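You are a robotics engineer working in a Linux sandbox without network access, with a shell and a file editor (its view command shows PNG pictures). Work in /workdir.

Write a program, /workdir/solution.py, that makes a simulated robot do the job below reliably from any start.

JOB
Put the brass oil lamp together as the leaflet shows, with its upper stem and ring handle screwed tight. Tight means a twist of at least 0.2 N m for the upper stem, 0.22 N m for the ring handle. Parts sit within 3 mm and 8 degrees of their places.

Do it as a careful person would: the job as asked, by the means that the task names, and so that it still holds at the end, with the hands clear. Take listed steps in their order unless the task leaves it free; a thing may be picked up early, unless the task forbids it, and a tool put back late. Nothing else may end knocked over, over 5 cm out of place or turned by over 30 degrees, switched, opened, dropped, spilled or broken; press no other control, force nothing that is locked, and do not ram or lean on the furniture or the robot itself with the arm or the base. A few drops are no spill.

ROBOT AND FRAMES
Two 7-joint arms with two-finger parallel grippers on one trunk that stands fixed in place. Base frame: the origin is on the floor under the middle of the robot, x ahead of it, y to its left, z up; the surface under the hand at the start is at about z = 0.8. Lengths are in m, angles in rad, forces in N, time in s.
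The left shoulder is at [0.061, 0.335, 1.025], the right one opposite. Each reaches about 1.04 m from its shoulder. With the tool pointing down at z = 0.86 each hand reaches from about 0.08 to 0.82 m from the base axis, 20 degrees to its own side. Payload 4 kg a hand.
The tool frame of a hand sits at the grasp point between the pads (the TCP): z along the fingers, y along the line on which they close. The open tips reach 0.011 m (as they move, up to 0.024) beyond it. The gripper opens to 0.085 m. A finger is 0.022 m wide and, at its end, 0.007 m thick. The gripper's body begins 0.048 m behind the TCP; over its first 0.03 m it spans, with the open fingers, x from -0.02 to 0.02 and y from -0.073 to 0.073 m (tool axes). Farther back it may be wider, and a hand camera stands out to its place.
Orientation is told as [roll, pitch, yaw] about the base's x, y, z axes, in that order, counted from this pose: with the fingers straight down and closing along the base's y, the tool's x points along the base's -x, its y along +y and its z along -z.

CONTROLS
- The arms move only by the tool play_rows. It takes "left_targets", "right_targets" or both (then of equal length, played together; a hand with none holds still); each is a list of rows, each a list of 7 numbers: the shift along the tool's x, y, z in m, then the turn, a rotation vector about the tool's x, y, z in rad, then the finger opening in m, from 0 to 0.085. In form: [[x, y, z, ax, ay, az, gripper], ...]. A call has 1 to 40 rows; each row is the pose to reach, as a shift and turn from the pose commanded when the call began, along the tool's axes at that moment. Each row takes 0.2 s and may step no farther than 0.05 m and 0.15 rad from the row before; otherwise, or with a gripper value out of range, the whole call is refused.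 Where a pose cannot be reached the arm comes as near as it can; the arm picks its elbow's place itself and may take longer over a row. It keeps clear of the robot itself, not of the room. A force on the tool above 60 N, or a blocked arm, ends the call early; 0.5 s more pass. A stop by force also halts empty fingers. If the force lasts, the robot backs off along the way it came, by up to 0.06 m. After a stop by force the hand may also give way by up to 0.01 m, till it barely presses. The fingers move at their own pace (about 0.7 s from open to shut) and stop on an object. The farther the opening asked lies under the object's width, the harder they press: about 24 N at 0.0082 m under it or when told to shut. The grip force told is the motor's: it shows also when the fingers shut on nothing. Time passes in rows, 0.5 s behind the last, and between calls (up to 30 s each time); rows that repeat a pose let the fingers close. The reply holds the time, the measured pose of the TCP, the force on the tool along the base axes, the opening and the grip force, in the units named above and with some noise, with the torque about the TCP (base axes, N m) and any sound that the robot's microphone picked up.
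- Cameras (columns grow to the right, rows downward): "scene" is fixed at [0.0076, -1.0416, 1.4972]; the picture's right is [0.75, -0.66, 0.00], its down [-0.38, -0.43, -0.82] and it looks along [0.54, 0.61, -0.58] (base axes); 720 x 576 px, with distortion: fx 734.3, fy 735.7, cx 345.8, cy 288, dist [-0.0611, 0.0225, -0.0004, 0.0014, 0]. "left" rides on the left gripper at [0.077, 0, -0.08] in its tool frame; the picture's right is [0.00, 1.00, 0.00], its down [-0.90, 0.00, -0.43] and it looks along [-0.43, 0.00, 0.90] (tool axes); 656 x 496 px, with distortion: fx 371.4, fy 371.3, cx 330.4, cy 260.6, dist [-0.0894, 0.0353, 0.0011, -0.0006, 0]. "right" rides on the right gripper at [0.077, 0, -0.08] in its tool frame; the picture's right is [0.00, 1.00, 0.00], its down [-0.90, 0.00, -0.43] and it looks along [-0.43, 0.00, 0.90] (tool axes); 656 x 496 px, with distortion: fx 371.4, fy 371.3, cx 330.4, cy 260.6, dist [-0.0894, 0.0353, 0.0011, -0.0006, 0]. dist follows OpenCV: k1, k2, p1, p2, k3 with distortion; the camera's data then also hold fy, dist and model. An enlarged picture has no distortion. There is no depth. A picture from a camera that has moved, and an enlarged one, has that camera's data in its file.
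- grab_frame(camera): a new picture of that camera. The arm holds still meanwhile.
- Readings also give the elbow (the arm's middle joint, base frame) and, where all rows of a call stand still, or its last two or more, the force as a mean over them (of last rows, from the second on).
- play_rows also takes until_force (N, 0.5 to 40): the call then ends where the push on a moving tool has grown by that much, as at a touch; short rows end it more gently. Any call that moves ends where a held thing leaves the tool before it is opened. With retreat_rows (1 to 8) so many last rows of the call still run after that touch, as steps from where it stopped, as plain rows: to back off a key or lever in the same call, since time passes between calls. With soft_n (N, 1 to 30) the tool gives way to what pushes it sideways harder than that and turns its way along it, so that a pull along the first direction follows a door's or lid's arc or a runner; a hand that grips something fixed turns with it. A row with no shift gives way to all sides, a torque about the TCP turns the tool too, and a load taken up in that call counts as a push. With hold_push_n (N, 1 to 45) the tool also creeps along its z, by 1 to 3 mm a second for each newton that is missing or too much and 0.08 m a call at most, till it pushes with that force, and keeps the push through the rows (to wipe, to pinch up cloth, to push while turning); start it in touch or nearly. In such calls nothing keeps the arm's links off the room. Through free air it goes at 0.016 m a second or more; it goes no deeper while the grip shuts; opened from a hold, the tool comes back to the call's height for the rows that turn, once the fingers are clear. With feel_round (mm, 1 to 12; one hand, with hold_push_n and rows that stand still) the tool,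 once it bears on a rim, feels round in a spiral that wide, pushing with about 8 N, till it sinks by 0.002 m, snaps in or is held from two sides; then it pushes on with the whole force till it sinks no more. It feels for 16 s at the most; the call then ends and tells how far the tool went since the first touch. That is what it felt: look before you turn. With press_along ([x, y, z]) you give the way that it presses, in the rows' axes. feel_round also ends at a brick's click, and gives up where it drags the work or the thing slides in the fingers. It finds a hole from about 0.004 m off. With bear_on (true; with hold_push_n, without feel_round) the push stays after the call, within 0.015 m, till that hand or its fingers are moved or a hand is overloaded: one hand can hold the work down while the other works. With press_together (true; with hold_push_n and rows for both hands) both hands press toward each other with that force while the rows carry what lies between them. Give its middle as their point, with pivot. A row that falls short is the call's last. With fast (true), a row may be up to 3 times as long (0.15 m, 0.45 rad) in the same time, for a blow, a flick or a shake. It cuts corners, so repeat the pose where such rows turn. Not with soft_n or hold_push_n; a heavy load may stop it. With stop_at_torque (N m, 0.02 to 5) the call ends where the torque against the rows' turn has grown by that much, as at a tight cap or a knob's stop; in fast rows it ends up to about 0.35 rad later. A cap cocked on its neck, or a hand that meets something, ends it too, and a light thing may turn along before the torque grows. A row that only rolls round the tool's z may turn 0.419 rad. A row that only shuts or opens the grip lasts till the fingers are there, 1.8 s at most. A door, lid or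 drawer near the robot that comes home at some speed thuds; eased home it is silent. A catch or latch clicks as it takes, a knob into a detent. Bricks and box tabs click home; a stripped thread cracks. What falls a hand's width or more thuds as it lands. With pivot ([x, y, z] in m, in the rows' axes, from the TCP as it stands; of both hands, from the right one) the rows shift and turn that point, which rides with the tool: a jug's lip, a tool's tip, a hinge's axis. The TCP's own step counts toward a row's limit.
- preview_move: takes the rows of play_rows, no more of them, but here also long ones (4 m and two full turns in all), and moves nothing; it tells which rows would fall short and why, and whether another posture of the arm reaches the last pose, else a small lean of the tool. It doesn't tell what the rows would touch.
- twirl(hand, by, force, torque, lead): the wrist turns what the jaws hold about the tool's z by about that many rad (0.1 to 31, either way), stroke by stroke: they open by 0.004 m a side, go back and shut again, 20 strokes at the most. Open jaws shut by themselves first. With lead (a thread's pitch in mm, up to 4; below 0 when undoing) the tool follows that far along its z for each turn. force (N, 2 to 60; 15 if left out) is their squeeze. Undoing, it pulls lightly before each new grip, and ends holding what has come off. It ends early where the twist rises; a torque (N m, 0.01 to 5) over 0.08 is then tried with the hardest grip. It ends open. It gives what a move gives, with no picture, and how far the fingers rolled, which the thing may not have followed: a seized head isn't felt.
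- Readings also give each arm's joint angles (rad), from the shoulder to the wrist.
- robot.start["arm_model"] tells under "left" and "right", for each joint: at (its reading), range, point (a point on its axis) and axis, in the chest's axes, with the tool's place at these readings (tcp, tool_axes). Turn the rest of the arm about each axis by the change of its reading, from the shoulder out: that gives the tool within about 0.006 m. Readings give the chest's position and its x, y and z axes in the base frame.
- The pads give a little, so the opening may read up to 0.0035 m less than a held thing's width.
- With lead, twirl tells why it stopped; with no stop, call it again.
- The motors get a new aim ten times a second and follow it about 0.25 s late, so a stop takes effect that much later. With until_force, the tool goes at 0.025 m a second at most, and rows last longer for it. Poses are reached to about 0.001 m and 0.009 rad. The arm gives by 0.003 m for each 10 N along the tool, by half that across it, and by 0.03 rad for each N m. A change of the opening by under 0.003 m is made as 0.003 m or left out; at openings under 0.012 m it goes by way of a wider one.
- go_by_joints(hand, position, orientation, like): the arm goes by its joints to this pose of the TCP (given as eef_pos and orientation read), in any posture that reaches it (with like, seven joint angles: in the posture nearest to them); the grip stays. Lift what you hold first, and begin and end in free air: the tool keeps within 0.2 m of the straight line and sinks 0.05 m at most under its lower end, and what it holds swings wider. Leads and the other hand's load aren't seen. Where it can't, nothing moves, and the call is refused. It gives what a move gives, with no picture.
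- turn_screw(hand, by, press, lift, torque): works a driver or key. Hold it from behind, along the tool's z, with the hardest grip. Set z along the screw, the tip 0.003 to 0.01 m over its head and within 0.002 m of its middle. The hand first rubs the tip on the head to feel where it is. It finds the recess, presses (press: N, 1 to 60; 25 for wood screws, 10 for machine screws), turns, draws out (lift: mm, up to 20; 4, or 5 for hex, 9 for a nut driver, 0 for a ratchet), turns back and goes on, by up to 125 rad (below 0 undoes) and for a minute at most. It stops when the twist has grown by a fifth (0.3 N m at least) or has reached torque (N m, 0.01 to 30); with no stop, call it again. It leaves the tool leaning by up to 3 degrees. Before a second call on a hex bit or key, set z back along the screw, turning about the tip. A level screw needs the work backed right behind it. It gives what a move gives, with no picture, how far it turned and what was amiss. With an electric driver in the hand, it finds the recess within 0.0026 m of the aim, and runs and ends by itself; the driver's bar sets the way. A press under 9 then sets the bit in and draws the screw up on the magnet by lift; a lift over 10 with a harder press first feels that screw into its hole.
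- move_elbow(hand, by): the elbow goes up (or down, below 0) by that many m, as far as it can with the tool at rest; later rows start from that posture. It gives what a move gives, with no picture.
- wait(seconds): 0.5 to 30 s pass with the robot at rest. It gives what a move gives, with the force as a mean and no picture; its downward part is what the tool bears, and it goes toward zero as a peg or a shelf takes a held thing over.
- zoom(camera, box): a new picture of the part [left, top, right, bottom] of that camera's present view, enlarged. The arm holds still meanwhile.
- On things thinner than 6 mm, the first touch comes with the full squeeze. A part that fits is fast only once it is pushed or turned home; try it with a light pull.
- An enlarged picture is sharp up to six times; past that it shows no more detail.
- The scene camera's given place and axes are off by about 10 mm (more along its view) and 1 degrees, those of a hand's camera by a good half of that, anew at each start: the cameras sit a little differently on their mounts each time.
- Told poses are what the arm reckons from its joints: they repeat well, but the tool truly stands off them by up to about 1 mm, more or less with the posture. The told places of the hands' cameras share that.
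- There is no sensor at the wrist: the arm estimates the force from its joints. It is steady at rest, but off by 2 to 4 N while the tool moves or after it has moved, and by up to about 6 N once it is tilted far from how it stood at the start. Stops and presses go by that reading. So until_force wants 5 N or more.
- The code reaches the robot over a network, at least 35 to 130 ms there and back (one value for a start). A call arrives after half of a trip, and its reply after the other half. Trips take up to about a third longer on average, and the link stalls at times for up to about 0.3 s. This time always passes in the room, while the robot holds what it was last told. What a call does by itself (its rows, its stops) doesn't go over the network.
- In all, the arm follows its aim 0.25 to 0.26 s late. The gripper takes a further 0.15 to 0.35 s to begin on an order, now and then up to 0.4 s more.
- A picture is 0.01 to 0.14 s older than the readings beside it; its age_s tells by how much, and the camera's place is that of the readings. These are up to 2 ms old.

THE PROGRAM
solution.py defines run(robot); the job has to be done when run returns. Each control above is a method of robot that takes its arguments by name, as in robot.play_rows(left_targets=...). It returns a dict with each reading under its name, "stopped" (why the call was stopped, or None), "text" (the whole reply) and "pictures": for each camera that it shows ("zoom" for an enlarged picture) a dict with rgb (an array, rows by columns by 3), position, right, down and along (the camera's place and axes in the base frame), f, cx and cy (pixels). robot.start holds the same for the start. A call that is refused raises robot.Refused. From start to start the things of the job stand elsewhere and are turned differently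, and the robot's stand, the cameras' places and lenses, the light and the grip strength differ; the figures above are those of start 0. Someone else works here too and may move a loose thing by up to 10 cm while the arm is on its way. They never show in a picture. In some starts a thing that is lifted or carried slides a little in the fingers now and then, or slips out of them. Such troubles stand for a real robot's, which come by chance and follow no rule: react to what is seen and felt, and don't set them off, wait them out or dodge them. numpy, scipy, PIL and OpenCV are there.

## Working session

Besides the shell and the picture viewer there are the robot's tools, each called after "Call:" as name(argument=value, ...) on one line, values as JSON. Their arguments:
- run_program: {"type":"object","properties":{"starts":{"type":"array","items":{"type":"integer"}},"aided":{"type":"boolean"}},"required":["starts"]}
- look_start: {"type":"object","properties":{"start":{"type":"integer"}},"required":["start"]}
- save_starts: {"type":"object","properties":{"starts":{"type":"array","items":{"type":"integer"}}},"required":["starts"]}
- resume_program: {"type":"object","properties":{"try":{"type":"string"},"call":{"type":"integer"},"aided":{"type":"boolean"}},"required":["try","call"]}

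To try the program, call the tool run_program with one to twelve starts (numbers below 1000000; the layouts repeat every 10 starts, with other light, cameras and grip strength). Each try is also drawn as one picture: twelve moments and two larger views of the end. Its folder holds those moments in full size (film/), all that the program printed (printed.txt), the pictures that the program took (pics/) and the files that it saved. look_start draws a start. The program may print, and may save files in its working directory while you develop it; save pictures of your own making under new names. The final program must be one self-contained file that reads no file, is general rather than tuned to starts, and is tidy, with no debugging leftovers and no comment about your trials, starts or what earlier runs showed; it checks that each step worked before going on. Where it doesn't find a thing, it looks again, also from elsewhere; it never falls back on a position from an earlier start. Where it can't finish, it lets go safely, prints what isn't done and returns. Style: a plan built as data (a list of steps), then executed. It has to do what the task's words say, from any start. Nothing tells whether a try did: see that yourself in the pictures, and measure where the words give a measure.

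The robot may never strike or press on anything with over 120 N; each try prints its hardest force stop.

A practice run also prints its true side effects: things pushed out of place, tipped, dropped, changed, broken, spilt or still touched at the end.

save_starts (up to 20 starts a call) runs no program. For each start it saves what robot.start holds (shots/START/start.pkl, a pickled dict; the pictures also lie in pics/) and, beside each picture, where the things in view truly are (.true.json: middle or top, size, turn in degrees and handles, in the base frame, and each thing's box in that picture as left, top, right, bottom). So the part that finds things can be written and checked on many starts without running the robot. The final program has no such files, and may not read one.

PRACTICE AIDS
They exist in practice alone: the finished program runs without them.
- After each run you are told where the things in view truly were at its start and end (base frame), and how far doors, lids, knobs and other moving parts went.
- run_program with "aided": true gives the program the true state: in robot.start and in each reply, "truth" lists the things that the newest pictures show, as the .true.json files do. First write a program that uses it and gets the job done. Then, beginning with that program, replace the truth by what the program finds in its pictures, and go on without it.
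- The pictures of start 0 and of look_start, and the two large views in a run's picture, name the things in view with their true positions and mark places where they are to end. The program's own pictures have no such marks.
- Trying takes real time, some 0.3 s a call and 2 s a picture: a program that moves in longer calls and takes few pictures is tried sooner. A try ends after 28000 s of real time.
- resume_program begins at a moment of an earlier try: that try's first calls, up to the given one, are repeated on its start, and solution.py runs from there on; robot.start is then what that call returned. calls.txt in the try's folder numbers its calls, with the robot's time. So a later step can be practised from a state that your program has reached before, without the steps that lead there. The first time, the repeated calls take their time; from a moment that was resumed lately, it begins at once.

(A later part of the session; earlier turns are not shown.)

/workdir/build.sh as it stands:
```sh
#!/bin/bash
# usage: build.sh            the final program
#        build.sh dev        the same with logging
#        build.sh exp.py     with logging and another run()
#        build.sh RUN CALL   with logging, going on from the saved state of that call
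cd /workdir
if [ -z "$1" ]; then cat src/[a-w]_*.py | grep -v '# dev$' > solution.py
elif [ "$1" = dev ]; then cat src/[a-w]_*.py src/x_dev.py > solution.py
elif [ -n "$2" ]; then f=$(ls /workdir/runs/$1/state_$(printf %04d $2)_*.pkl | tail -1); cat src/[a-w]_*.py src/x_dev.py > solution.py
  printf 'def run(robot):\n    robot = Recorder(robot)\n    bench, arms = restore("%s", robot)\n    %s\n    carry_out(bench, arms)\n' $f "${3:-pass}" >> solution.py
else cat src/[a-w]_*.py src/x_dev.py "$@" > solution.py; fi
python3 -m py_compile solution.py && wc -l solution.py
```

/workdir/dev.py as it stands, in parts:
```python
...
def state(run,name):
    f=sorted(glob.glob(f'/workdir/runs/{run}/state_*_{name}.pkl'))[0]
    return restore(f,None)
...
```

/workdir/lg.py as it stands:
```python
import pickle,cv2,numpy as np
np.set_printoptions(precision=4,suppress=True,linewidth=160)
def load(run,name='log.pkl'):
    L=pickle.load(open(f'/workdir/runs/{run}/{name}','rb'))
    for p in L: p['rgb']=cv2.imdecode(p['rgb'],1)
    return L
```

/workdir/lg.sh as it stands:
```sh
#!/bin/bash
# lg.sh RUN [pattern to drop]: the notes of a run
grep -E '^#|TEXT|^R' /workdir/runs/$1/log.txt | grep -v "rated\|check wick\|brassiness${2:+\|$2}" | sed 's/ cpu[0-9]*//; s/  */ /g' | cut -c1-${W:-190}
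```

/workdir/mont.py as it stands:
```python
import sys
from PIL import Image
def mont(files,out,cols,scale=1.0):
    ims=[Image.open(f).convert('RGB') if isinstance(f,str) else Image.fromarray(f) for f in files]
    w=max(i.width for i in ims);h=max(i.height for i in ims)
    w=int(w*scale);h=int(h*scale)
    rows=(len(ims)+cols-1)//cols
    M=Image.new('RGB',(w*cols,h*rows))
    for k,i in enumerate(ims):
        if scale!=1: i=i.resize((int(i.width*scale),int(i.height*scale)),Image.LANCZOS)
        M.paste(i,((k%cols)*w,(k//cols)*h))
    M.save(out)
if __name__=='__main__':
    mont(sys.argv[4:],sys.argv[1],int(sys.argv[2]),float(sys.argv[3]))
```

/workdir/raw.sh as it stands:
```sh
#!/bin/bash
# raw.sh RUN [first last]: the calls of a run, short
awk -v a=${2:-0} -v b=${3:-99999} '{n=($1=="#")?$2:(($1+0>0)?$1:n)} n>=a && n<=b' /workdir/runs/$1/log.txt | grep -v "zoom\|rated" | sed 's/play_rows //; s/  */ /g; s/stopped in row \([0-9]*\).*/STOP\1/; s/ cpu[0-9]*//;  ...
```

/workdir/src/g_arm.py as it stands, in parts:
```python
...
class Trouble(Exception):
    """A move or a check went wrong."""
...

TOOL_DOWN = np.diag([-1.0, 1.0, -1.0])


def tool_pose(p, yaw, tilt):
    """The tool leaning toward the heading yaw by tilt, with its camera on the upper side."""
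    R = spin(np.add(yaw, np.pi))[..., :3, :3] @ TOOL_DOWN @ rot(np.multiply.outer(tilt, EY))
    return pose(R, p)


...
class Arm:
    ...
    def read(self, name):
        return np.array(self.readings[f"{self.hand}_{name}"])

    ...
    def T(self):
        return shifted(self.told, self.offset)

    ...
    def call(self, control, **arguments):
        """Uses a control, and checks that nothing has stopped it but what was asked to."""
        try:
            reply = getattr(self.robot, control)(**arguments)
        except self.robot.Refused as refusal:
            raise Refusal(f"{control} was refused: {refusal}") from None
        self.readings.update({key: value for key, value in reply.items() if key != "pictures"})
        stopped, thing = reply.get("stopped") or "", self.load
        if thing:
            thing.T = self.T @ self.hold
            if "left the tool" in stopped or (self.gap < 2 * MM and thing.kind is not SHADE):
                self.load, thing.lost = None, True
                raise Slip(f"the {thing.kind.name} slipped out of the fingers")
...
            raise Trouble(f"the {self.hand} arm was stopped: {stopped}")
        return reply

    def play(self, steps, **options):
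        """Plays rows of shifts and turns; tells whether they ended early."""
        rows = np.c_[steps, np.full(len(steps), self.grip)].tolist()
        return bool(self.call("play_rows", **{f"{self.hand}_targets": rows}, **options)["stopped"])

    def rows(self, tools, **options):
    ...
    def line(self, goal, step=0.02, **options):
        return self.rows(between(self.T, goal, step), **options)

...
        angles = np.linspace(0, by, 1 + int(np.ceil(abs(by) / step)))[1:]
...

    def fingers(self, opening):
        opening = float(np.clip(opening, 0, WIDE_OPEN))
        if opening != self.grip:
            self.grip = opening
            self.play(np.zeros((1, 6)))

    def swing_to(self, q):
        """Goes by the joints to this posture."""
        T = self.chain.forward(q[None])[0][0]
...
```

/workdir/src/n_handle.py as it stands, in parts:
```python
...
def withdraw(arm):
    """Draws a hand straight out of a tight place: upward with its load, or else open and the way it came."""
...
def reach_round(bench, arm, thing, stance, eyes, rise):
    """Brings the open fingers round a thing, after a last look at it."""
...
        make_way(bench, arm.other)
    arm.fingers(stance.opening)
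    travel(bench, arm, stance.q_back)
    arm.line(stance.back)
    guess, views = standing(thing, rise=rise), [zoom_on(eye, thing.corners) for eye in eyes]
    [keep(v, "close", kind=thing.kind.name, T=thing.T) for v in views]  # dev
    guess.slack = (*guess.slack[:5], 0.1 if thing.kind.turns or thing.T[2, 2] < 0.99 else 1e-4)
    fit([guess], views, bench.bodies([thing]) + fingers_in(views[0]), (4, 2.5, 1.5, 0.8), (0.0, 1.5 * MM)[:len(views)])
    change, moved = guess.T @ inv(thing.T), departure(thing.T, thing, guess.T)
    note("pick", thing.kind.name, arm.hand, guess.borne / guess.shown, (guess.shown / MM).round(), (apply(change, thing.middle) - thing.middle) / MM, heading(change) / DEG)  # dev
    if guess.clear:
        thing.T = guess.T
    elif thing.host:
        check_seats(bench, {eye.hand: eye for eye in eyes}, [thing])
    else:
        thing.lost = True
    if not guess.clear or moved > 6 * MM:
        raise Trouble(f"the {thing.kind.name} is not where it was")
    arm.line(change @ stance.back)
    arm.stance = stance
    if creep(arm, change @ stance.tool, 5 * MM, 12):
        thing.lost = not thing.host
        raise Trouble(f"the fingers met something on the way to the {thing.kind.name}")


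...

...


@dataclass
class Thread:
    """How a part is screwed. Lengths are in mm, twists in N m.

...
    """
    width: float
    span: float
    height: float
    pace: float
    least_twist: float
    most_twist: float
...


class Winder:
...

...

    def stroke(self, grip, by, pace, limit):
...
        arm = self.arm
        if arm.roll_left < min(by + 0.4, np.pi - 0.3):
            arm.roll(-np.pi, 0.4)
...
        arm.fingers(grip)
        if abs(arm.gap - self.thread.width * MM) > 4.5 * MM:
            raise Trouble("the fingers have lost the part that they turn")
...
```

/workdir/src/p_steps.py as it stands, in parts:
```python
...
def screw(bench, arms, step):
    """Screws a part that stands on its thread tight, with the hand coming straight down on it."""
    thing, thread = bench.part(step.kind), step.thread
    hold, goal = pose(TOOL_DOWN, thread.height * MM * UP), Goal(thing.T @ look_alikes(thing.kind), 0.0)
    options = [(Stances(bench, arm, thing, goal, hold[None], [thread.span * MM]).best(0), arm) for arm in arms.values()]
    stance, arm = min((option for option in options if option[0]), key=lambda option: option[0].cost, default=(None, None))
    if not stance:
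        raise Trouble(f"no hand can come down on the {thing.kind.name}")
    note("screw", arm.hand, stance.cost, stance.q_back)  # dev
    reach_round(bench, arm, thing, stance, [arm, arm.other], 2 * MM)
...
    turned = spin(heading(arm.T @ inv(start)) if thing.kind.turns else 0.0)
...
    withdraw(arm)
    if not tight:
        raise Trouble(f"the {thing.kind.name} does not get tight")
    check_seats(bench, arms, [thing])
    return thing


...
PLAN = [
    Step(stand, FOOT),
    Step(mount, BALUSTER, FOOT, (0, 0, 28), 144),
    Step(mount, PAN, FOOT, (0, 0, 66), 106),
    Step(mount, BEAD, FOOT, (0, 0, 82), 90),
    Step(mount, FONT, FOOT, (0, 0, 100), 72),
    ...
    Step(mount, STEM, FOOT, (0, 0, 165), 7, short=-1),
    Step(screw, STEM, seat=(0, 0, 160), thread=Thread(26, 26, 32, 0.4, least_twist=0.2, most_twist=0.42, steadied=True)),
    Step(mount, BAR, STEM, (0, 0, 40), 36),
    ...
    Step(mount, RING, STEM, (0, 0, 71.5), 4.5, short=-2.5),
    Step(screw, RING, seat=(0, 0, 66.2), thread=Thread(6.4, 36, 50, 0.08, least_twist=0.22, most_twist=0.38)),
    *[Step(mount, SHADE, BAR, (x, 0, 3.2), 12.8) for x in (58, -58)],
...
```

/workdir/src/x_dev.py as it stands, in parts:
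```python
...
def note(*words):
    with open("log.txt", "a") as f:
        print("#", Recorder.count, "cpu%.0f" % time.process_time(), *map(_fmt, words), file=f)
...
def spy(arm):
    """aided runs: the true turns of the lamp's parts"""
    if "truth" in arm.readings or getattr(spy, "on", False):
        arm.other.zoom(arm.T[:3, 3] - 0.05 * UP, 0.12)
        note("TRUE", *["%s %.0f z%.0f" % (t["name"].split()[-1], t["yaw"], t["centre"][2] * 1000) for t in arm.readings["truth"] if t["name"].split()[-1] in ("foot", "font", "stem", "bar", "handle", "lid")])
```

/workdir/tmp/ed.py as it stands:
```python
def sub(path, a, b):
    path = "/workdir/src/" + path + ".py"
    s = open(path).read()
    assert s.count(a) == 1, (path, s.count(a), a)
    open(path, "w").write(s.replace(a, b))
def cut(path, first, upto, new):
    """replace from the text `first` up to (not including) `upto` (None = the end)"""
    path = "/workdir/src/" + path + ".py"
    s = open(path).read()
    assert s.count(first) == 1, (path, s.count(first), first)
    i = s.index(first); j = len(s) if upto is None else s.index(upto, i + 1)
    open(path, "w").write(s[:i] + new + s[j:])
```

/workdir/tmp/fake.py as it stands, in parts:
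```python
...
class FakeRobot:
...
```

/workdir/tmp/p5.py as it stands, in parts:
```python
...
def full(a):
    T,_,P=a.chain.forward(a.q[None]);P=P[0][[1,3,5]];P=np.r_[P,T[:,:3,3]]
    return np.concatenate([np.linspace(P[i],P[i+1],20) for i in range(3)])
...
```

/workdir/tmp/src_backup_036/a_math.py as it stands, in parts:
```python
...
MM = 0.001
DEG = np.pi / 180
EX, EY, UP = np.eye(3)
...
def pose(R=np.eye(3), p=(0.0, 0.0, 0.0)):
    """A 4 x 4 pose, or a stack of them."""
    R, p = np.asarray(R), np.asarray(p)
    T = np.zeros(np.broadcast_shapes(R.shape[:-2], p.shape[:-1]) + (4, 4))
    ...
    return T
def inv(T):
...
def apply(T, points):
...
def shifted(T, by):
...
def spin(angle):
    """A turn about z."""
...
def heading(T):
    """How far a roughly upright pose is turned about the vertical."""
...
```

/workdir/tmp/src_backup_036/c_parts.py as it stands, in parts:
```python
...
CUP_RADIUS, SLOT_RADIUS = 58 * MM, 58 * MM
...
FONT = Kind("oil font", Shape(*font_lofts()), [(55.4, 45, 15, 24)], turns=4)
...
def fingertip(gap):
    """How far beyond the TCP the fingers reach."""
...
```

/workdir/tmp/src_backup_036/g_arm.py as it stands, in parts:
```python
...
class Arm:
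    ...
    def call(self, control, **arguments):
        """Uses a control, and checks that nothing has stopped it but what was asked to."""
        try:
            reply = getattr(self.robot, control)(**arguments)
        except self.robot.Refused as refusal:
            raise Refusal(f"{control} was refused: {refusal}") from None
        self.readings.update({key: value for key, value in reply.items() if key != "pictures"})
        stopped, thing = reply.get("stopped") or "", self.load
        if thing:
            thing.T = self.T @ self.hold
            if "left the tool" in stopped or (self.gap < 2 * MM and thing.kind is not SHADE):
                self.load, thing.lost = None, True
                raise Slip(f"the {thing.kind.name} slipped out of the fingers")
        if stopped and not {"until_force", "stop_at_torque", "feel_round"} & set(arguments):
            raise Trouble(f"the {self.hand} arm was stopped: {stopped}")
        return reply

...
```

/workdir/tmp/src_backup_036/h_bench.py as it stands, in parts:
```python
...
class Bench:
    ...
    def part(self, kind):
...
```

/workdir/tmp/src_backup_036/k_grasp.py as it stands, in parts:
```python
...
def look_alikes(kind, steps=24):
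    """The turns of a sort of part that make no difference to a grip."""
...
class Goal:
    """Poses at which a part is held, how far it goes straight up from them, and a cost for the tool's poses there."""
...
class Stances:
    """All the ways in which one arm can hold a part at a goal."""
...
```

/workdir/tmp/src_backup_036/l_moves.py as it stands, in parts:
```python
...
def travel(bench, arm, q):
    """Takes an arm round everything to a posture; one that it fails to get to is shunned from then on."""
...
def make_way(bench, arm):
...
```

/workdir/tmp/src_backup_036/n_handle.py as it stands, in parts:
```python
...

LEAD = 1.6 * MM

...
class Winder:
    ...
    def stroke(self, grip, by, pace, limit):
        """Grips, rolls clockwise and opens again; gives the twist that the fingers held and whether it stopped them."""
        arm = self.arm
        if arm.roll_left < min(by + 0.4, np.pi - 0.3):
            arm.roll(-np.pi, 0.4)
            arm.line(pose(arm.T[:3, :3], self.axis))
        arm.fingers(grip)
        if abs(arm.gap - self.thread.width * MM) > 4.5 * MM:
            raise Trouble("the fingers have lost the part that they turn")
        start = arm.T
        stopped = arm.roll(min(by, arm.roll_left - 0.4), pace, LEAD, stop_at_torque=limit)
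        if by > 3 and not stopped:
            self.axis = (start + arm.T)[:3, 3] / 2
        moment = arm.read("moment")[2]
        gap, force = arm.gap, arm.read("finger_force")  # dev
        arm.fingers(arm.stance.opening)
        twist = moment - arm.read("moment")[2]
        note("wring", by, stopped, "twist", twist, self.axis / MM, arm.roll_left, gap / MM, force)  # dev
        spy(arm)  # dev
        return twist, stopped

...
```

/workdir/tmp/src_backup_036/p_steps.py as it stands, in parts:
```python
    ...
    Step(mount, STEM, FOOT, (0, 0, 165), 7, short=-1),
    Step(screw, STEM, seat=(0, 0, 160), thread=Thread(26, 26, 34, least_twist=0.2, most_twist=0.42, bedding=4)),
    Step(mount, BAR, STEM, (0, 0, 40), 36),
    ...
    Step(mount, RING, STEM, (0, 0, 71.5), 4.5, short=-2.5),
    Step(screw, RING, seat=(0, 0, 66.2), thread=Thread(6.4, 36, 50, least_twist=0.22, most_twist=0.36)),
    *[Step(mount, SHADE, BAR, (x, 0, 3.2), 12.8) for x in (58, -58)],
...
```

```bash
cd /workdir && cat tmp/ed.py && cat > tmp/e1.py <<'EOF'
from tmp.ed import *
import re
s = open('src/n_handle.py').read()
s = s[:s.index("LEAD = 1.6 * MM")] + '''PITCH = 1.25 * MM


@dataclass
class Thread:
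    """How a part is screwed. Lengths are in mm, twists in N m.

    width: what the pads hold; span: what the open fingers turn round; height: the TCP's over the part's underside;
    pace: the roll in each row while the part runs free; steadied: whether the other hand holds the font meanwhile.
    """
    width: float
    span: float
    height: float
    pace: float
    least_twist: float
    most_twist: float
    steadied: bool = False


class Winder:
    """A hand that stands over a threaded part with its open fingers round it, and follows it down to its seat."""

    def __init__(self, arm, thread, seat):
        self.arm, self.thread = arm, thread
        self.axis, self.height, self.lowest = arm.T[:2, 3], arm.T[2, 3], seat[2] + thread.height * MM

    def stroke(self, grip, by, pace, limit):
        """Grips, rolls clockwise and opens again; tells whether a twist of limit stopped the roll."""
        arm = self.arm
        if arm.roll_left < min(by + 0.4, np.pi - 0.3):
            arm.roll(-np.pi, 0.4)
            arm.line(pose(arm.T[:3, :3], (*self.axis, max(self.height, self.lowest))))
        arm.fingers(grip)
        if abs(arm.gap - self.thread.width * MM) > 4.5 * MM:
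            raise Trouble("the fingers have lost the part that they turn")
        start, left = arm.T, arm.roll_left
        stopped = arm.roll(min(by, left - 0.4), pace, stop_at_torque=limit)
        self.height -= PITCH * (left - arm.roll_left) / (2 * np.pi)
        if left - arm.roll_left > 3:
            self.axis = (start + arm.T)[:2, 3] / 2
        moment, gap, force, z = arm.read("moment")[2], arm.gap, arm.read("finger_force"), arm.T[2, 3]  # dev
        arm.fingers(arm.stance.opening)
        note("wring", by, limit, stopped, left - arm.roll_left, "twist", moment - arm.read("moment")[2], self.axis / MM, (z - self.lowest) / MM, (self.height - self.lowest) / MM, gap / MM, force)  # dev
        spy(arm)  # dev
        return stopped

    def holds(self, twist):
        """Gives a short turn with the hardest grip; tells whether the part stood up to this twist."""
        return self.stroke(0.0, 0.6, 0.03, twist)

    def tighten(self):
        """Turns a seated part as tight as the pads can without harm; tells whether that is well over what is needed."""
        enough, most = self.thread.least_twist + 0.05, self.thread.most_twist
        return self.holds(enough) and (self.holds(most) or self.holds(enough))

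    def wind_home(self):
        """Turns the part by half turns with a light grip till it seats, then tightens it; tells whether it got tight."""
        thread = self.thread
        for _ in range(20):
            stopped = self.stroke((thread.width - 3) * MM, np.pi, thread.pace, thread.least_twist + 0.05)
            if (stopped or self.height < self.lowest - 0.3 * PITCH) and self.tighten():
                return True
        return False


def steady_font(bench, arm):
    """Has a hand hold the font by one of its cups, from the side, so that it does not rattle on its rod."""
    font, width = bench.part(FONT), 18 * MM
    yaws, tilts = np.reshape(np.meshgrid(np.pi + np.arange(-40, 41, 10) * DEG, np.array([80, 90]) * DEG), (2, -1))
    holds = tool_pose((CUP_RADIUS, 0, 29 * MM), yaws, tilts) @ pose(p=(6 * MM - fingertip(width)) * UP)
    stances = Stances(bench, arm, font, Goal(font.T @ look_alikes(FONT), 0.0), holds, [width + 3 * MM] * len(holds))
    stance = min(filter(None, map(stances.best, range(len(holds)))), key=lambda stance: stance.cost, default=None)
    note("steady", stance and (stance.cost, stance.tool[:3, 2], stance.opening))  # dev
    if stance:
        reach_round(bench, arm, font, stance, [arm], 0.2 * MM)
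        arm.fingers(width - 3 * MM)
'''
open('src/n_handle.py', 'w').write(s)
sub('n_handle', '''    """Brings the open fingers round a thing, after a last look at it."""
    make_way(bench, arm.other)
''', '''    """Brings the open fingers round a thing, after a last look at it."""
    if not arm.other.stance:
        make_way(bench, arm.other)
''')
cut('g_arm', '    def roll(self', '    def fingers(self', '''    def roll(self, by, step, **options):
        """Turns the tool about its own axis; tells whether a twist stopped it."""
        angles = np.linspace(0, by, 1 + int(np.ceil(abs(by) / step)))[1:]
        return self.play(np.outer(angles, (0, 0, 0, 0, 0, 1)), **options)

''')
sub('g_arm', '''        if stopped and not {"until_force", "stop_at_torque", "feel_round"} & set(arguments):''',
 '''        if stopped and "left the tool" not in stopped and not {"until_force", "stop_at_torque", "feel_round"} & set(arguments):''')
sub('p_steps', '''    start = arm.T
    tight = Winder(arm, thread).wind_home()
    turned = spin(heading(arm.T @ inv(start)) if thing.kind.turns else 0.0)
    thing.T = shifted(pose(thing.T[:3, :3]) @ turned, apply(thing.host.T, np.array(step.seat) * MM))
    withdraw(arm)
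''', '''    if thread.steadied:
        steady_font(bench, arm.other)
    start, seat = arm.T, apply(thing.host.T, np.array(step.seat) * MM)
    tight = Winder(arm, thread, seat).wind_home()
    turned = spin(heading(arm.T @ inv(start)) if thing.kind.turns else 0.0)
    thing.T = shifted(pose(thing.T[:3, :3]) @ turned, seat)
    withdraw(arm.other)
    withdraw(arm)
''')
sub('p_steps', 'Thread(26, 26, 34, least_twist=0.2, most_twist=0.42, bedding=4)', 'Thread(26, 26, 32, 0.4, least_twist=0.2, most_twist=0.42, steadied=True)')
sub('p_steps', 'Thread(6.4, 36, 50, least_twist=0.22, most_twist=0.36)', 'Thread(6.4, 36, 50, 0.08, least_twist=0.22, most_twist=0.38)')
EOF
python3 -m tmp.e1; grep -n -B3 -A3 "left the tool" runs/036_start52/log.txt | cut -c1-260 | head -40; W=200 ./raw.sh 036_start51 486 503
```

```text
def sub(path, a, b):
    path = "/workdir/src/" + path + ".py"
    s = open(path).read()
    assert s.count(a) == 1, (path, s.count(a), a)
    open(path, "w").write(s.replace(a, b))
def cut(path, first, upto, new):
    """replace from the text `first` up to (not including) `upto` (None = the end)"""
    path = "/workdir/src/" + path + ".py"
    s = open(path).read()
    assert s.count(first) == 1, (path, s.count(first), first)
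    i = s.index(first); j = len(s) if upto is None else s.index(upto, i + 1)
    open(path, "w").write(s[:i] + new + s[j:])
767-571 t1064 play_rows r n8 [  -0.     -0.     -0.     -0.     -0.   -180.01   44.  ]  -> [592.6 -40.9 999.5] F [ 0.1  0.6 -0.1] M [ 0.03  0.17 -0.11] gap 43.9/0 
768-572 t1064 play_rows r n1 [-0.06  0.17 -0.85  0.    0.    0.   44.  ]  -> [ 592.6  -41.2 1000.3] F [-0.2  0.4  0.4] M [ 0.09  0.08 -0.17] gap 43.9/0 
769-573 t1066 play_rows r n1 [ 0.  0.  0.  0.  0.  0. 23.]  -> [ 592.6  -41.2 1000.4] F [0.  0.3 0.4] M [ 0.1   0.1  -0.17] gap 26.0/17 
770:574 t1073 play_rows r n40 [  0.     0.     0.8    0.     0.   179.37  23.  ] {'stop_at_torque': 0.23} -> [592.5 -40.9 999.5] F [-0.9  0.5 -0.5] M [-0.11  0.07 -0.08] gap 26.0/7 stopped in row 25 (right hand): the held thing left the tool; the commanded pos
771-575 t1074 play_rows r n1 [ 0.  0.  0.  0.  0.  0. 44.]  -> [592.5 -40.9 999.5] F [-0.1  1.  -0.3] M [-0.08  0.02 -0.08] gap 43.9/0 
772-# 575 cpu117 wring 3.14 True twist 0.00 [ 593.21  -40.96 1000.46] 1.73 26.00 6.9
773-576 t1076 play_rows r n1 [0. 0. 0. 0. 0. 0. 0.]  -> [592.5 -40.9 999.5] F [-0.1  1.1 -0.3] M [-0.1   0.03 -0.09] gap 26.0/26 
--
776-# 578 cpu117 wring 0.07 False twist 0.04 [ 593.21  -40.96 1000.46] 1.66 26.00 25.4
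777-579 t1084 play_rows r n8 [  -0.     -0.     -0.     -0.     -0.   -180.01   44.  ]  -> [593.1 -40.6 998.8] F [-0.8  1.1  0.9] M [-0.03  0.04 -0.1 ] gap 44.4/0 
778-580 t1085 play_rows r n1 [ 0.04 -0.53 -1.55  0.    0.    0.   44.  ]  -> [ 592.6  -41.2 1000.8] F [-1.   1.4  1.2] M [ 0.04 -0.01 -0.24] gap 44.4/0 
779:581 t1087 play_rows r n1 [ 0.  0.  0.  0.  0.  0. 23.]  -> [ 592.6  -41.2 1000.5] F [-1.2  0.9  1. ] M [ 0.03 -0.03 -0.08] gap 32.9/0 stopped in row 1 (right hand): the held thing left the tool; the commanded pose is now the measured one
780:# 581 cpu117 SETBACK screw the upper stem the right arm was stopped: stopped in row 1 (right hand): the held thing left the tool; the commanded pose is now the measured one
781-# 581 cpu117 CHECKPOINT trouble
782-582 t1088 play_rows r n1 [ 0.  0.  0.  0.  0.  0. 44.]  -> [ 592.6  -41.3 1001. ] F [-1.2  1.2  0.9] M [ 0.02 -0.05 -0.01] gap 44.9/0 
783-583 t1090 play_rows r n4 [ -0.09  -0.09 -45.     0.     0.     0.    44.  ]  -> [ 592.   -41.2 1045.9] F [1.  1.1 0.2] M [-0.09  0.19 -0.19] gap 44.9/0 
486 t821 r n1 [g44.2] -> [579.3 -52.5 985.1] F [-1.8 -0.7 -2.2] M [ 0.33 -0.34 -0.63] gap 44.7/0 
487 t822 r n4 [ 0.33 -0.44 -45. 0. 0. 0. 44.2 ] -> [ 567.4 -94. 1000.4] F [-0.8 -0.3 -3.4] M [ 0.44 -0.21 -0.64] gap 44.7/0 
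# 489 slid [-0.69 0.1 0. ]
# 489 check lamp foot [nan nan] [0. 0.] [0. 0. 0.] [0. 0. 0.]
# 489 check oil font [0.63 0.43] [494. 211.] [-0.13 -0.03 0.23] [0. 0. 0.]
# 489 check wick holder [0.66 0.73] [80. 79.] [ 0.88 -0.07 0.32] [-1.28 -0.58 -0.08]
# 489 check wick holder [0.74 0.61] [76. 76.] [ 0.67 -0.02 -0.18] [-0.61 0.04 0.12]
# 489 check wick holder [0.59 0.65] [74. 39.] [ 0.43 0.12 -0.37] [0.28 0.46 0.08]
# 489 check wick holder [0.66 0.59] [83. 35.] [ 0.03 0.49 -0.1 ] [0.42 0.02 0.09]
# 489 check upper stem [0.76 0.67] [293. 271.] [ 0.02 0.14 -0.9 ] [-0.2 -0.03 -0.17]
# 489 CHECKPOINT s10
# 489 screw right 0.34 [ 0.38 0.78 -0.39 0.75 0.27 1.65 -0.12]
490 t823 r n1 [g44.] -> [ 567.5 -93.5 1000.1] F [-0.7 -0.3 -3.4] M [ 0.44 -0.21 -0.65] gap 44.7/0 
491 t825 r n2 [ 37.68 -0.43 -13.4 -0.15 -0.04 0. 44. ] -> [ 567.6 -94. 1040.9] F [-0.9 -0.9 -0.8] M [ 0.3 -0.31 -0.65] gap 44.7/0 
492 t828 go_by_joints r {'position': [0.855, -0.168, 1.1]} -> [ 854.5 -168.4 1099.1] F [-2.3 -2. -1.7] M [ 0.35 -0.38 -0.26] gap 44.7/0 
493 t832 go_by_joints r {'position': [0.832, -0.179, 1.094]} -> [ 832.5 -179.3 1093.5] F [-0.8 -1.7 -0.6] M [ 0.17 -0.15 0.02] gap 44.7/0 
494 t835 go_by_joints r {'position': [0.582, -0.035, 1.1]} -> [ 581.9 -35. 1099.9] F [-2.6 -2.6 1.5] M [ 0.39 -0.48 -0.15] gap 44.7/0 
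495 t836 r n2 [ 0.04 0.29 54.51 -0.17 0.11 0.17 44. ] -> [ 581.7 -34.9 1046.1] F [-2. -1.1 -1.2] M [ 0.16 -0.44 -0.01] gap 44.7/0 
496 t837 r n1 [ 0.66 0.86 1.06 0.29 -0.12 0.11 44. ] -> [ 583.2 -35.6 1044.7] F [-2.4 -0.1 0.8] M [-0.04 -0.52 -0.02] gap 44.7/0 
# 498 pick upper stem right [0.75 0.82] [232. 210.] [ 0.48 -0.34 -0.51] 0.00
499 t838 r n1 [-0.04 0.05 0.17 -0.29 0.11 -0.4 44. ] -> [ 583. -35.5 1044.8] F [-2.2 -1.5 -0.9] M [ 0.1 -0.6 -0.08] gap 44.7/0 
500 t841 r n10 [-0.01 0.01 45.27 0.29 -0.12 0.17 44. ] {'until_force': 12} -> [583.6 -35.5 998.9] F [-0.3 -0.7 0.6] M [ 0.06 -0.22 -0.13] gap 44.7/0 
501 t842 r n1 [g23.] -> [583.5 -35.5 998.8] F [-1.2 -1. 1.1] M [ 0.05 -0.4 -0.11] gap 26.1/18 
502 t852 r n32 [ 0. 0. 0.64 0. 0. 144.19 23. ] {0.23} -> [583.5 -35.5 998.4] F [-0.8 -2.8 -0.5] M [ 0.31 -0.12 0.03] gap 25.5/17 
503 t853 r n1 [g44.] -> [583.5 -35.5 998.4] F [-1. -2.6 -0.6] M [ 0.32 -0.14 0. ] gap 44.1/0 
# 503 wring 3.14 False twist 0.03 [582.96 -34.86 998.54] 0.61 25.50 17.2
```

```bash
cd /workdir && cat > tmp/e1.py <<'EOF'
from tmp.ed import *
sub('g_arm', '''TOOL_DOWN = np.diag([-1.0, 1.0, -1.0])
''', '''TOOL_DOWN = np.diag([-1.0, 1.0, -1.0])
LOST_HOLD = "left the tool"
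''')
sub('g_arm', '''            if "left the tool" in stopped or''', '''            if LOST_HOLD in stopped or''')
sub('g_arm', '''        if stopped and "left the tool" not in stopped and not {''', '''        if stopped and LOST_HOLD not in stopped and not {''')
sub('g_arm', '''        """Plays rows of shifts and turns; tells whether they ended early."""
        rows = np.c_[steps, np.full(len(steps), self.grip)].tolist()
        return bool(self.call("play_rows", **{f"{self.hand}_targets": rows}, **options)["stopped"])
''', '''        """Plays rows of shifts and turns; tells whether a touch or a twist ended them."""
        rows = np.c_[steps, np.full(len(steps), self.grip)].tolist()
        stopped = self.call("play_rows", **{f"{self.hand}_targets": rows}, **options)["stopped"]
        return bool(stopped) and LOST_HOLD not in stopped
''')
sub('g_arm', '''            self.grip = opening
            self.play(np.zeros((1, 6)))
''', '''            self.grip = opening
            self.play(np.zeros((1, 6)))
            if self.readings["stopped"]:
                self.play(np.zeros((1, 6)))
''')
sub('x_dev', '''for t in arm.readings["truth"] if t["name"].split()[-1] in ("foot", "font", "stem", "bar", "handle", "lid")])''',
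 '''for t in arm.readings["truth"] if t["name"].split()[-1] in ("foot", "font", "stem", "bar", "handle", "lid", "holder")])''')
EOF
python3 -m tmp.e1; cat tmp/fake.py | head -60; cat dev.py | head -60
```

```text
"""kinematic stand-in for the robot: moves are exact, pictures blank"""
from dev import *
class FakeRobot:
    class Refused(Exception): pass
    def __init__(self,arms):
        self.arms=arms;self.n=0;self.pics=0;self.trace=[]
        for a in arms.values(): a.robot=self
    def put(self,a,q,gap=None):
        T=a.chain.forward(q[None])[0][0];h=a.hand;self.n+=1;self.trace.append((h,q))
        r={h+'_joint angles':q,h+'_eef_pos':T[:3,3],h+'_orientation':Rotation.from_matrix(T[:3,:3]@TOOL_DOWN).as_euler('xyz'),'stopped':None,'text':''}
        if gap is not None: r[h+'_finger_gap']=gap
        return r
    def play_rows(self,**k):
        h='left' if 'left_targets' in k else 'right';a=self.arms[h];R=np.array(k[h+'_targets'])
        T=a.chain.forward(a.q[None])[0][0]@pose(rot(R[:,3:6]),R[:,:3]);p=a.chain.follow(a.q,T)
        if p is None: print('FAKE falls short');p=[a.q]
        return self.put(a,p[-1],R[-1,6])
    def go_by_joints(self,hand,position,orientation,like): return self.put(self.arms[hand],np.array(like))
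    def zoom(self,camera,box):
        a=self.arms[camera];C=a.told@CAMERA;self.pics+=1
        return {'pictures':{'zoom':dict(f=1000,cx=328,cy=248,rgb=np.zeros((496,656,3),np.uint8),right=C[:3,0],down=C[:3,1],along=C[:3,2],position=C[:3,3])}}
"""dev helpers: loads src modules into one namespace"""
import glob,os,sys,pickle,time,json
sys.path.insert(0,'/workdir')
for _f in sorted(glob.glob('/workdir/src/[a-x]_*.py')):
    exec(compile(open(_f).read(),_f,'exec'),globals())
def keep(v,*a,**k): return v
VERBOSE=True
def note(*w):
    if VERBOSE: print(*map(_fmt,w))
from mont import mont
from lg import load
def overlay(v,bodies,others=(),crop=None,up=1,gamma=0.75,flip=False,col=None):
    im=(255*(v.rgb/255.)**gamma).astype(np.uint8)
    if up!=1: im=cv2.resize(im,None,fx=up,fy=up,interpolation=cv2.INTER_CUBIC)
    allp=[]
    for i,(s,T) in enumerate(bodies):
        at,n,l,o=visible_edges(v,s,T,[*others,*[b for j,b in enumerate(bodies) if j!=i],*fingers_in(v)],most=3000)
        uv=(v.project(at)[0]+.5)*up-.5; allp.append(uv)
        for p,k,nn in zip(uv,o,n):
            t=np.array([nn[1],-nn[0]])*1.5
            cv2.line(im,tuple(((p-t)*16).astype(int).tolist()),tuple(((p+t)*16).astype(int).tolist()),col or ((255,0,255) if k else (0,255,255)),1,cv2.LINE_AA,4)
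    if crop is not None and len(np.concatenate(allp)):
        P=np.concatenate(allp);a=np.maximum(P.min(0)-crop,0).astype(int);b=(P.max(0)+crop).astype(int);im=im[a[1]:b[1],a[0]:b[0]]
    return np.ascontiguousarray(im[::-1,::-1] if flip else im)
def views(run,name='views.pkl'):
    out=[];f=open(f'/workdir/runs/{run}/{name}','rb')
    while True:
        try: tag,d,more=pickle.load(f)
        except EOFError: return out
        v=View.__new__(View);v.__dict__.update(d);v.rgb=cv2.imdecode(d['rgb'],1);v._layers=None;v.tag=tag;v.more=more;out.append(v)
KIND={k.name:k for k in KINDS}
def truth(start):
    d={}
    for c in ('scene','left','right'):
        for t in json.load(open(f'/workdir/shots/{start%10}/pics/000_{c}.true.json'))['things']: d[(t['name'],tuple(t['centre']))]=t
    return [t for t in d.values() if t['name'] in KIND]
def truth_thing(t):
    k=KIND[t['name']];R=rot(UP*t['yaw']*DEG)
    return Thing(k,pose(R,np.array(t['centre'])-R@k.shape.middle))
def state(run,name):
    f=sorted(glob.glob(f'/workdir/runs/{run}/state_*_{name}.pkl'))[0]
    return restore(f,None)
def survey_views(run):
    b,arms=state(run,'survey')[:2]
    for a in arms.values(): a.gain=np.ones(3,np.float32)
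    V=[arms[v.hand].correct(v) for v in views(run) if v.tag=='survey']
    for a in arms.values(): balance(a,V[::2],b.table)
    return b,arms,[arms[v.hand].correct(v) for v in V]
SURVEYS=['011_start10','011_start11','011_start12','011_start13','010_start4','010_start5','011_start16','011_start17','012_start18','012_start19']
def start_of(run): return int(run.split('start')[1])
CLOSE=['013_start2%d'%i for i in range(5)]+['014_start2%d'%i for i in range(5,10)]
```

```bash
cd /workdir && cat > tmp/t40.py <<'EOF'
"""planner check of the steadying hand on the s10 states"""
from dev import *
import dev, sys
from tmp.fake import FakeRobot
for s in sys.argv[1:]:
    bench, arms = state('036_start'+s, 's10')
    R = FakeRobot(arms)
    def rr(bench, arm, thing, stance, eyes, rise):
        if not arm.other.stance: make_way(bench, arm.other)
        arm.fingers(stance.opening); n=len(R.trace)
        travel(bench, arm, stance.q_back); arm.line(stance.back); arm.stance = stance; arm.line(stance.tool, 0.01)
        print('   ', arm.hand, 'moves', len(R.trace)-n, 'tool', arm.T[:3,3]*1000, 'z', arm.T[:3,2], 'q', arm.q)
    dev.reach_round = rr
    class W:
        def __init__(s,*a): raise StopIteration
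    dev.Winder = W
    t=time.time()
    try: screw(bench, arms, PLAN[11])
    except StopIteration: pass
    except Trouble as e: print('TROUBLE', e)
    print(s, 'font', heading(bench.part(FONT).T)/DEG, 'time %.1f' % (time.time()-t))
EOF
python3 -m tmp.t40 50 51 52 53 54 55 56 57 58 59
```

```text
screw right 0.26 [ 0.3875  0.7556 -0.3991  0.7962  0.2701  1.6284  0.64  ]
    right moves 5 tool [569.647  -27.6175 998.2035] z [-0.0002  0.0001 -1.    ] q [ 0.367   0.7608 -0.4007  0.9346  0.273   1.4905  0.6223]
steady (1.03 [ 0.1708 -0.9853 -0.    ] 0.04)
    left moves 6 tool [595.007   40.9583 929.8549] z [ 0.1708 -0.9853 -0.    ] q [-0.2452  1.119  -0.3272  1.69    1.6031 -1.2702 -0.3485]
50 font 149.8342128208402 time 0.8
screw right 0.33 [ 0.3776  0.7769 -0.3907  0.7529  0.2711  1.648  -0.1183]
    right moves 6 tool [582.0657 -34.7142 997.9957] z [-0.0001  0.0001 -1.    ] q [ 0.355   0.7823 -0.3964  0.8921  0.2761  1.51   -0.1372]
steady (1.03 [ 0.1654 -0.9862 -0.    ] 0.04)
    left moves 5 tool [607.8121  34.3104 929.1704] z [ 0.1654 -0.9862 -0.    ] q [-0.2253  1.1308 -0.3256  1.6395  1.6057 -1.2677 -0.3856]
51 font 149.52151395588777 time 0.6
screw right 0.26 [ 0.3709  0.7977 -0.383   0.7069  0.2722  1.6709  0.4302]
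    right moves 5 tool [592.1808 -40.8215 998.9171] z [-0.0001  0.     -1.    ] q [ 0.3697  0.7906 -0.3291  0.8579  0.232   1.5222  0.4306]
steady (0.96 [ 0.2612 -0.9495 -0.1736] 0.04)
    left moves 4 tool [602.4453  33.6627 933.4823] z [ 0.2612 -0.9495 -0.1737] q [-0.2339  0.9773 -0.364   1.7921  1.5202 -1.0406 -0.3747]
52 font 165.38187241180745 time 1.1
screw right 0.16 [ 0.3425  0.6344 -0.4567  1.0347  0.2647  1.5249  0.054 ]
    right moves 6 tool [524.1523 -38.4063 998.0847] z [-0.0002  0.0001 -1.    ] q [ 0.3298  0.6529 -0.4531  1.1495  0.2733  1.3964  0.0384]
steady (1.01 [ 0.1577 -0.9875 -0.    ] 0.04)
    left moves 6 tool [550.6904  30.0383 929.351 ] z [ 0.1577 -0.9875 -0.    ] q [-0.24    1.0924 -0.3311  1.836   1.5644 -1.2687 -0.2243]
53 font 149.07361094683708 time 0.5
screw right 0.28 [ 0.2724  0.7706 -0.3933  0.7658  0.2709  1.642  -0.018 ]
    right moves 6 tool [607.2756 -90.0483 997.9688] z [-0.0001  0.0001 -1.    ] q [ 0.2523  0.7778 -0.3986  0.901   0.2763  1.506  -0.0381]
steady (1.01 [-0.0019 -1.     -0.    ] 0.04)
    left moves 4 tool [637.147  -20.4548 929.6357] z [-0.0019 -1.     -0.    ] q [-0.0925  1.2232 -0.3152  1.301   1.7359 -1.3236 -0.6521]
54 font 149.88949452003064 time 0.6
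screw left 0.14 [ 0.2571  0.6137 -0.4691  1.0761  0.2641  1.5067 -0.4058]
    left moves 5 tool [536.099   75.3284 997.4839] z [-0.     -0.0001 -1.    ] q [ 0.3213  0.6104 -0.315   1.1958  0.1826  1.3623 -0.359 ]
steady (1.04 [-0.0115  0.9999 -0.    ] 0.04)
    right moves 5 tool [508.4005   5.7846 929.6582] z [-0.0115  0.9999 -0.    ] q [-0.1629  1.0993 -0.3309  1.795   1.6714 -1.2936 -0.2874]
55 font 150.65803680765703 time 1.0
screw left 0.28 [ 0.3222  0.803  -0.3812  0.697   0.2725  1.6749 -0.3033]
    left moves 5 tool [607.8897  67.0984 998.6538] z [-0.0001 -0.0001 -1.    ] q [ 0.301   0.8033 -0.3842  0.8456  0.2733  1.5321 -0.3241]
steady (0.96 [ 0.4121  0.8945 -0.1736] 0.04)
    right moves 5 tool [615.7699  -5.7838 933.2769] z [ 0.4121  0.8945 -0.1736] q [-0.1416  0.9531 -0.3705  1.9012  1.1713 -0.9884 -0.1662]
56 font -164.73520936282083 time 1.0
screw right 0.34 [ 0.3679  0.7815 -0.3887  0.7404  0.2713  1.655  -0.1035]
    right moves 7 tool [586.7754 -40.5675 998.8465] z [-0.0001  0.0001 -1.    ] q [ 0.3481  0.7848 -0.3914  0.8829  0.2734  1.5152 -0.1237]
steady (1.01 [ 0.0143 -0.9999 -0.    ] 0.04)
    left moves 4 tool [615.0406  29.3816 930.2312] z [ 0.0142 -0.9999 -0.    ] q [-0.1946  1.1856 -0.3195  1.4226  1.7777 -1.351  -0.5829]
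57 font 150.81801836933616 time 0.7
screw left 0.20 [ 0.2143  0.7421 -0.4043  0.8226  0.2695  1.6167 -0.2459]
    left moves 5 tool [608.6169 117.3108 998.2981] z [-0.0001 -0.0001 -1.    ] q [ 0.145   0.7726 -0.5403  0.9518  0.3682  1.4986 -0.3172]
steady (0.93 [ 0.249   0.9528 -0.1736] 0.04)
    right moves 7 tool [588.1551  43.2326 933.106 ] z [ 0.249   0.9528 -0.1736] q [-0.0684  0.9752 -0.3656  1.8066  1.3453 -0.9916 -0.2986]
58 font 165.3547654105878 time 1.1
screw left 0.17 [ 0.2912  0.6808 -0.4322  0.9455  0.2668  1.5622 -0.3763]
    left moves 5 tool [562.0352  67.8207 997.9126] z [-0.0001 -0.     -1.    ] q [ 0.3197  0.68   -0.333   1.0725  0.2093  1.4199 -0.3528]
steady (1.00 [0.2548 0.967  0.    ] 0.04)
    right moves 6 tool [542.7244  -6.7258 929.727 ] z [0.2548 0.967  0.0001] q [-0.12    1.0565 -0.2484  1.962   1.3338 -1.3286 -0.079 ]
59 font 165.24111912089916 time 2.4
```

```bash
cd /workdir && ./build.sh 036_start51 489 'a = arms["right"]; a.fingers(0.048); a.line(shifted(a.T, 0.045 * UP)); del PLAN[12:]; globals().update(ATTEMPTS=1)'
```

```text
2654 solution.py
```

Call:
resume_program(try="036_start51", call=500, aided=true)

```text
start 51: the program ran to its end; ended at 965 s after 83 calls; force stops 0; side effects: none; picture: runs/046_start51/film.png
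truly, at the start (base frame, m): lamp foot middle [0.7, -0.01, 0.886], turned -90.0 degrees; baluster middle [0.585, 0.2, 0.833], turned -90.0 degrees; drip pan middle [0.68, 0.355, 0.821], turned -96.0 degrees; brass bead middle [0.562, 0.123, 0.823], turned -165.0 degrees; oil font middle [0.71, 0.16, 0.834], turned -45.0 degrees; wick holder middle [0.57, 0.32, 0.822], turned -90.0 degrees; wick holder middle [0.57, 0.27, 0.822], turned -90.0 degrees; wick holder middle [0.556, 0.382, 0.808], turned 177.0 degrees; wick holder middle [0.62, 0.27, 0.822], turned -90.0 degrees; font lid middle [0.605, -0.134, 0.824], turned 150.0 degrees; shade bar middle [0.666, -0.206, 0.822], turned -93.0 degrees; fluted collar middle [0.659, -0.337, 0.82], turned -157.0 degrees; lamp shade middle [0.752, -0.181, 0.85], turned -3.0 degrees; lamp shade middle [0.748, -0.256, 0.85], turned -3.0 degrees; upper stem middle [0.567, -0.24, 0.826], turned 90.0 degrees; ring handle middle [0.711, -0.264, 0.822], turned -39.0 degrees
truly, at the end (base frame, m): lamp foot middle [0.583, -0.035, 0.886], turned -76.0 degrees; baluster middle [0.583, -0.035, 0.847], turned -110.0 degrees; drip pan middle [0.583, -0.035, 0.874], turned 141.0 degrees; brass bead middle [0.583, -0.035, 0.891], turned -147.0 degrees; oil font middle [0.583, -0.036, 0.92], turned -30.0 degrees; wick holder middle [0.634, -0.064, 0.946], turned -52.0 degrees; wick holder middle [0.555, -0.086, 0.946], turned -142.0 degrees; wick holder middle [0.612, 0.014, 0.946], turned 73.0 degrees; wick holder middle [0.532, -0.007, 0.946], turned -127.0 degrees; font lid middle [0.583, -0.035, 0.95], turned 125.0 degrees; shade bar middle [0.666, -0.206, 0.822], turned -93.0 degrees; fluted collar middle [0.659, -0.337,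 0.82], turned -157.0 degrees; lamp shade middle [0.752, -0.181, 0.85], turned -3.0 degrees; lamp shade middle [0.748, -0.256, 0.85], turned -3.0 degrees; upper stem middle [0.583, -0.035, 0.998], turned -100.0 degrees; ring handle middle [0.711, -0.264, 0.822], turned -39.0 degrees
```

```bash
cd /workdir; W=170 ./lg.sh 046_start51 "check\|slid"; W=190 ./raw.sh 046_start51 503 522 | grep -v "^#"
```

```text
# 491 screw right 0.16 [ 0.38 0.78 -0.39 0.75 0.27 1.65 -0.12]
# 496 pick upper stem right [0.74 0.82] [236. 195.] [ 0.6 -0.1 -0.25] 0.00
# 498 steady (1.03 [ 0.17 -0.99 -0. ] 0.04)
# 504 pick oil font left [0.66] [338.] [ 1.65 -0.87 -0.09] 0.19
# 510 wring 3.14 0.25 False 2.04 twist 0.00 [582.96 -34.06] 5.06 4.95 25.50 16.9
# 511 TRUE foot -76 z886 font -29 z920 holder -52 z946 holder -142 z946 holder 73 z946 holder -126 z946 lid 127 z950 bar -93 z822 stem 133 z1002 handle -39 z822
# 516 wring 3.14 0.25 False 2.31 twist 0.03 [582.96 -34.06] 4.26 4.49 25.50 18.0
# 517 TRUE foot -76 z886 font -29 z920 holder -52 z946 holder -142 z946 holder 73 z946 holder -126 z946 lid 126 z950 bar -93 z822 stem -37 z1002 handle -39 z822
# 522 wring 3.14 0.25 False 2.50 twist 0.08 [582.96 -34.06] 4.36 4.00 25.50 18.1
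# 523 TRUE foot -76 z886 font -29 z920 holder -52 z946 holder -142 z946 holder 73 z946 holder -127 z946 lid 126 z950 bar -93 z822 stem 143 z1001 handle -39 z822
# 528 wring 3.14 0.25 False 2.50 twist -0.02 [582.96 -34.06] 3.16 3.50 25.50 17.9
# 529 TRUE foot -76 z886 font -29 z920 holder -52 z946 holder -142 z946 holder 73 z946 holder -127 z946 lid 126 z950 bar -93 z822 stem -37 z1001 handle -39 z822
# 534 wring 3.14 0.25 False 2.48 twist -0.02 [582.96 -34.06] 2.76 3.01 25.50 18.0
# 535 TRUE foot -76 z886 font -29 z920 holder -52 z946 holder -142 z946 holder 73 z946 holder -127 z946 lid 126 z950 bar -93 z822 stem 144 z1000 handle -39 z822
# 540 wring 3.14 0.25 False 2.46 twist 0.06 [582.96 -34.06] 2.76 2.52 25.50 18.0
# 541 TRUE foot -76 z886 font -29 z920 holder -52 z946 holder -142 z946 holder 73 z946 holder -127 z946 lid 126 z950 bar -93 z822 stem -36 z999 handle -39 z822
# 546 wring 3.14 0.25 False 2.46 twist -0.09 [582.96 -34.06] 1.86 2.03 25.50 18.8
# 547 TRUE foot -76 z886 font -29 z920 holder -52 z946 holder -142 z946 holder 73 z946 holder -127 z946 lid 126 z950 bar -93 z822 stem 144 z999 handle -39 z822
# 552 wring 3.14 0.25 False 2.47 twist -0.05 [582.96 -34.06] 2.26 1.53 25.50 18.2
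# 553 TRUE foot -76 z886 font -29 z920 holder -52 z946 holder -142 z946 holder 73 z946 holder -127 z946 lid 126 z950 bar -93 z822 stem -36 z998 handle -39 z822
# 558 wring 3.14 0.25 True 0.77 twist 0.00 [582.96 -34.06] 0.76 1.38 25.50 18.5
# 559 TRUE foot -76 z886 font -30 z920 holder -52 z946 holder -142 z946 holder 73 z946 holder -127 z946 lid 125 z950 bar -93 z822 stem -98 z998 handle -39 z822
# 562 wring 0.60 0.25 True 0.01 twist -0.05 [582.96 -34.06] 0.86 1.38 25.50 31.1
# 563 TRUE foot -76 z886 font -30 z920 holder -52 z946 holder -142 z946 holder 73 z946 holder -127 z946 lid 125 z950 bar -93 z822 stem -98 z998 handle -39 z822
# 566 wring 0.60 0.42 True 0.03 twist -0.06 [582.96 -34.06] 0.86 1.37 25.50 31.2
# 567 TRUE foot -76 z886 font -30 z920 holder -52 z946 holder -142 z946 holder 73 z946 holder -127 z946 lid 125 z950 bar -93 z822 stem -100 z998 handle -39 z822
# 572 CHECKPOINT s11
503 t862 l n1 [ 0.52 -0.05 -0.85 -0.06 0. 0.01 39. ] -> [600.8 79.5 929.1] F [-0.2 0.2 1.8] M [ 0.69 -0.01 0.08] gap 39.3/0 
505 t863 l n1 [ 0.32 -0.23 1.01 0.7 -0.01 0.01 39. ] -> [600.8 78.6 929.7] F [-1. 0.4 1.1] M [0.54 0.04 0.13] gap 39.3/0 
506 t866 l n10 [-0.28 -0.07 45.13 -0.39 -0.01 0.01 39. ] {'until_force': 12} -> [608.7 33.8 929.1] F [-1.5 1.4 0.8] M [0.39 0.01 0.33] gap 39.3/0 
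507 t867 l n1 [g15.] -> [608.4 34.2 929.2] F [-1.6 1.9 1.3] M [0.39 0.07 0.3 ] gap 18.0/18 
508 t869 r n1 [g23.] -> [583.8 -35.2 998.5] F [ 1.4 -1.8 -1.3] M [ 0.15 -0.23 -0.09] gap 25.5/18 
509 t871 r n7 [ 0. 0. 0. 0. 0. 144.7 23. ] {0.25} -> [583.8 -35.1 998.1] F [-0.3 -0.8 -0.7] M [ 0.02 -0.16 0.02] gap 25.5/17 
510 t873 r n1 [g44.] -> [583.6 -34.8 998.2] F [-0.6 -0.2 -0.7] M [ 0.06 -0.17 0.02] gap 44.1/0 
512 t876 r n8 [ 0. 0. 0. 0. 0. -180.01 44. ] -> [583.5 -35. 998.3] F [-1.8 -0.5 0. ] M [-0.02 -0.3 -0.15] gap 44.1/0 
513 t877 r n1 [ 0.27 -0.13 0.31 0. 0. 0. 44. ] -> [583.4 -34.8 998.4] F [-1.7 -0.5 0.1] M [ 0.01 -0.28 -0.17] gap 44.1/0 
514 t878 r n1 [g23.] -> [583.8 -35. 998.1] F [-1.3 -0.2 0.1] M [-0.17 -0.5 -0.11] gap 25.5/18 
515 t882 r n8 [ 0. 0. 0. 0. 0. 169.17 23. ] {0.25} -> [583.2 -35.9 997.3] F [-0.9 -6.4 -0.9] M [ 0.23 -0.1 -0.11] gap 25.5/18 
516 t884 r n1 [g44.] -> [583.2 -35.8 997.4] F [-2.1 -2.2 -0.8] M [ 0.21 -0.46 -0.14] gap 44.1/0 
518 t887 r n8 [ 0. 0. 0. 0. 0. -180.01 44. ] -> [583.4 -34.6 997.7] F [ 0.3 -0.9 -0.6] M [-0.02 -0.09 -0.11] gap 44.1/0 
519 t888 r n1 [-0.07 0.12 0.16 0. 0. 0. 44. ] -> [583.3 -34.5 997.6] F [ 0.3 -0.8 -0.2] M [-0.01 -0.08 -0.07] gap 44.1/0 
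520 t889 r n1 [g23.] -> [583.6 -34.6 997.8] F [ 0.2 -1. -0.2] M [ 0. -0.07 -0.09] gap 25.5/18 
521 t893 r n8 [ 0. 0. 0. 0. 0. 180.01 23. ] {0.25} -> [583.3 -36.3 997.4] F [ 0.3 -5.5 -1.3] M [ 0.19 -0.04 -0.06] gap 25.5/18 
522 t895 r n1 [g44.] -> [583.7 -34.8 997.7] F [-2.5 -3. -1.1] M [ 0.31 -0.45 -0.14] gap 44.1/0 
```

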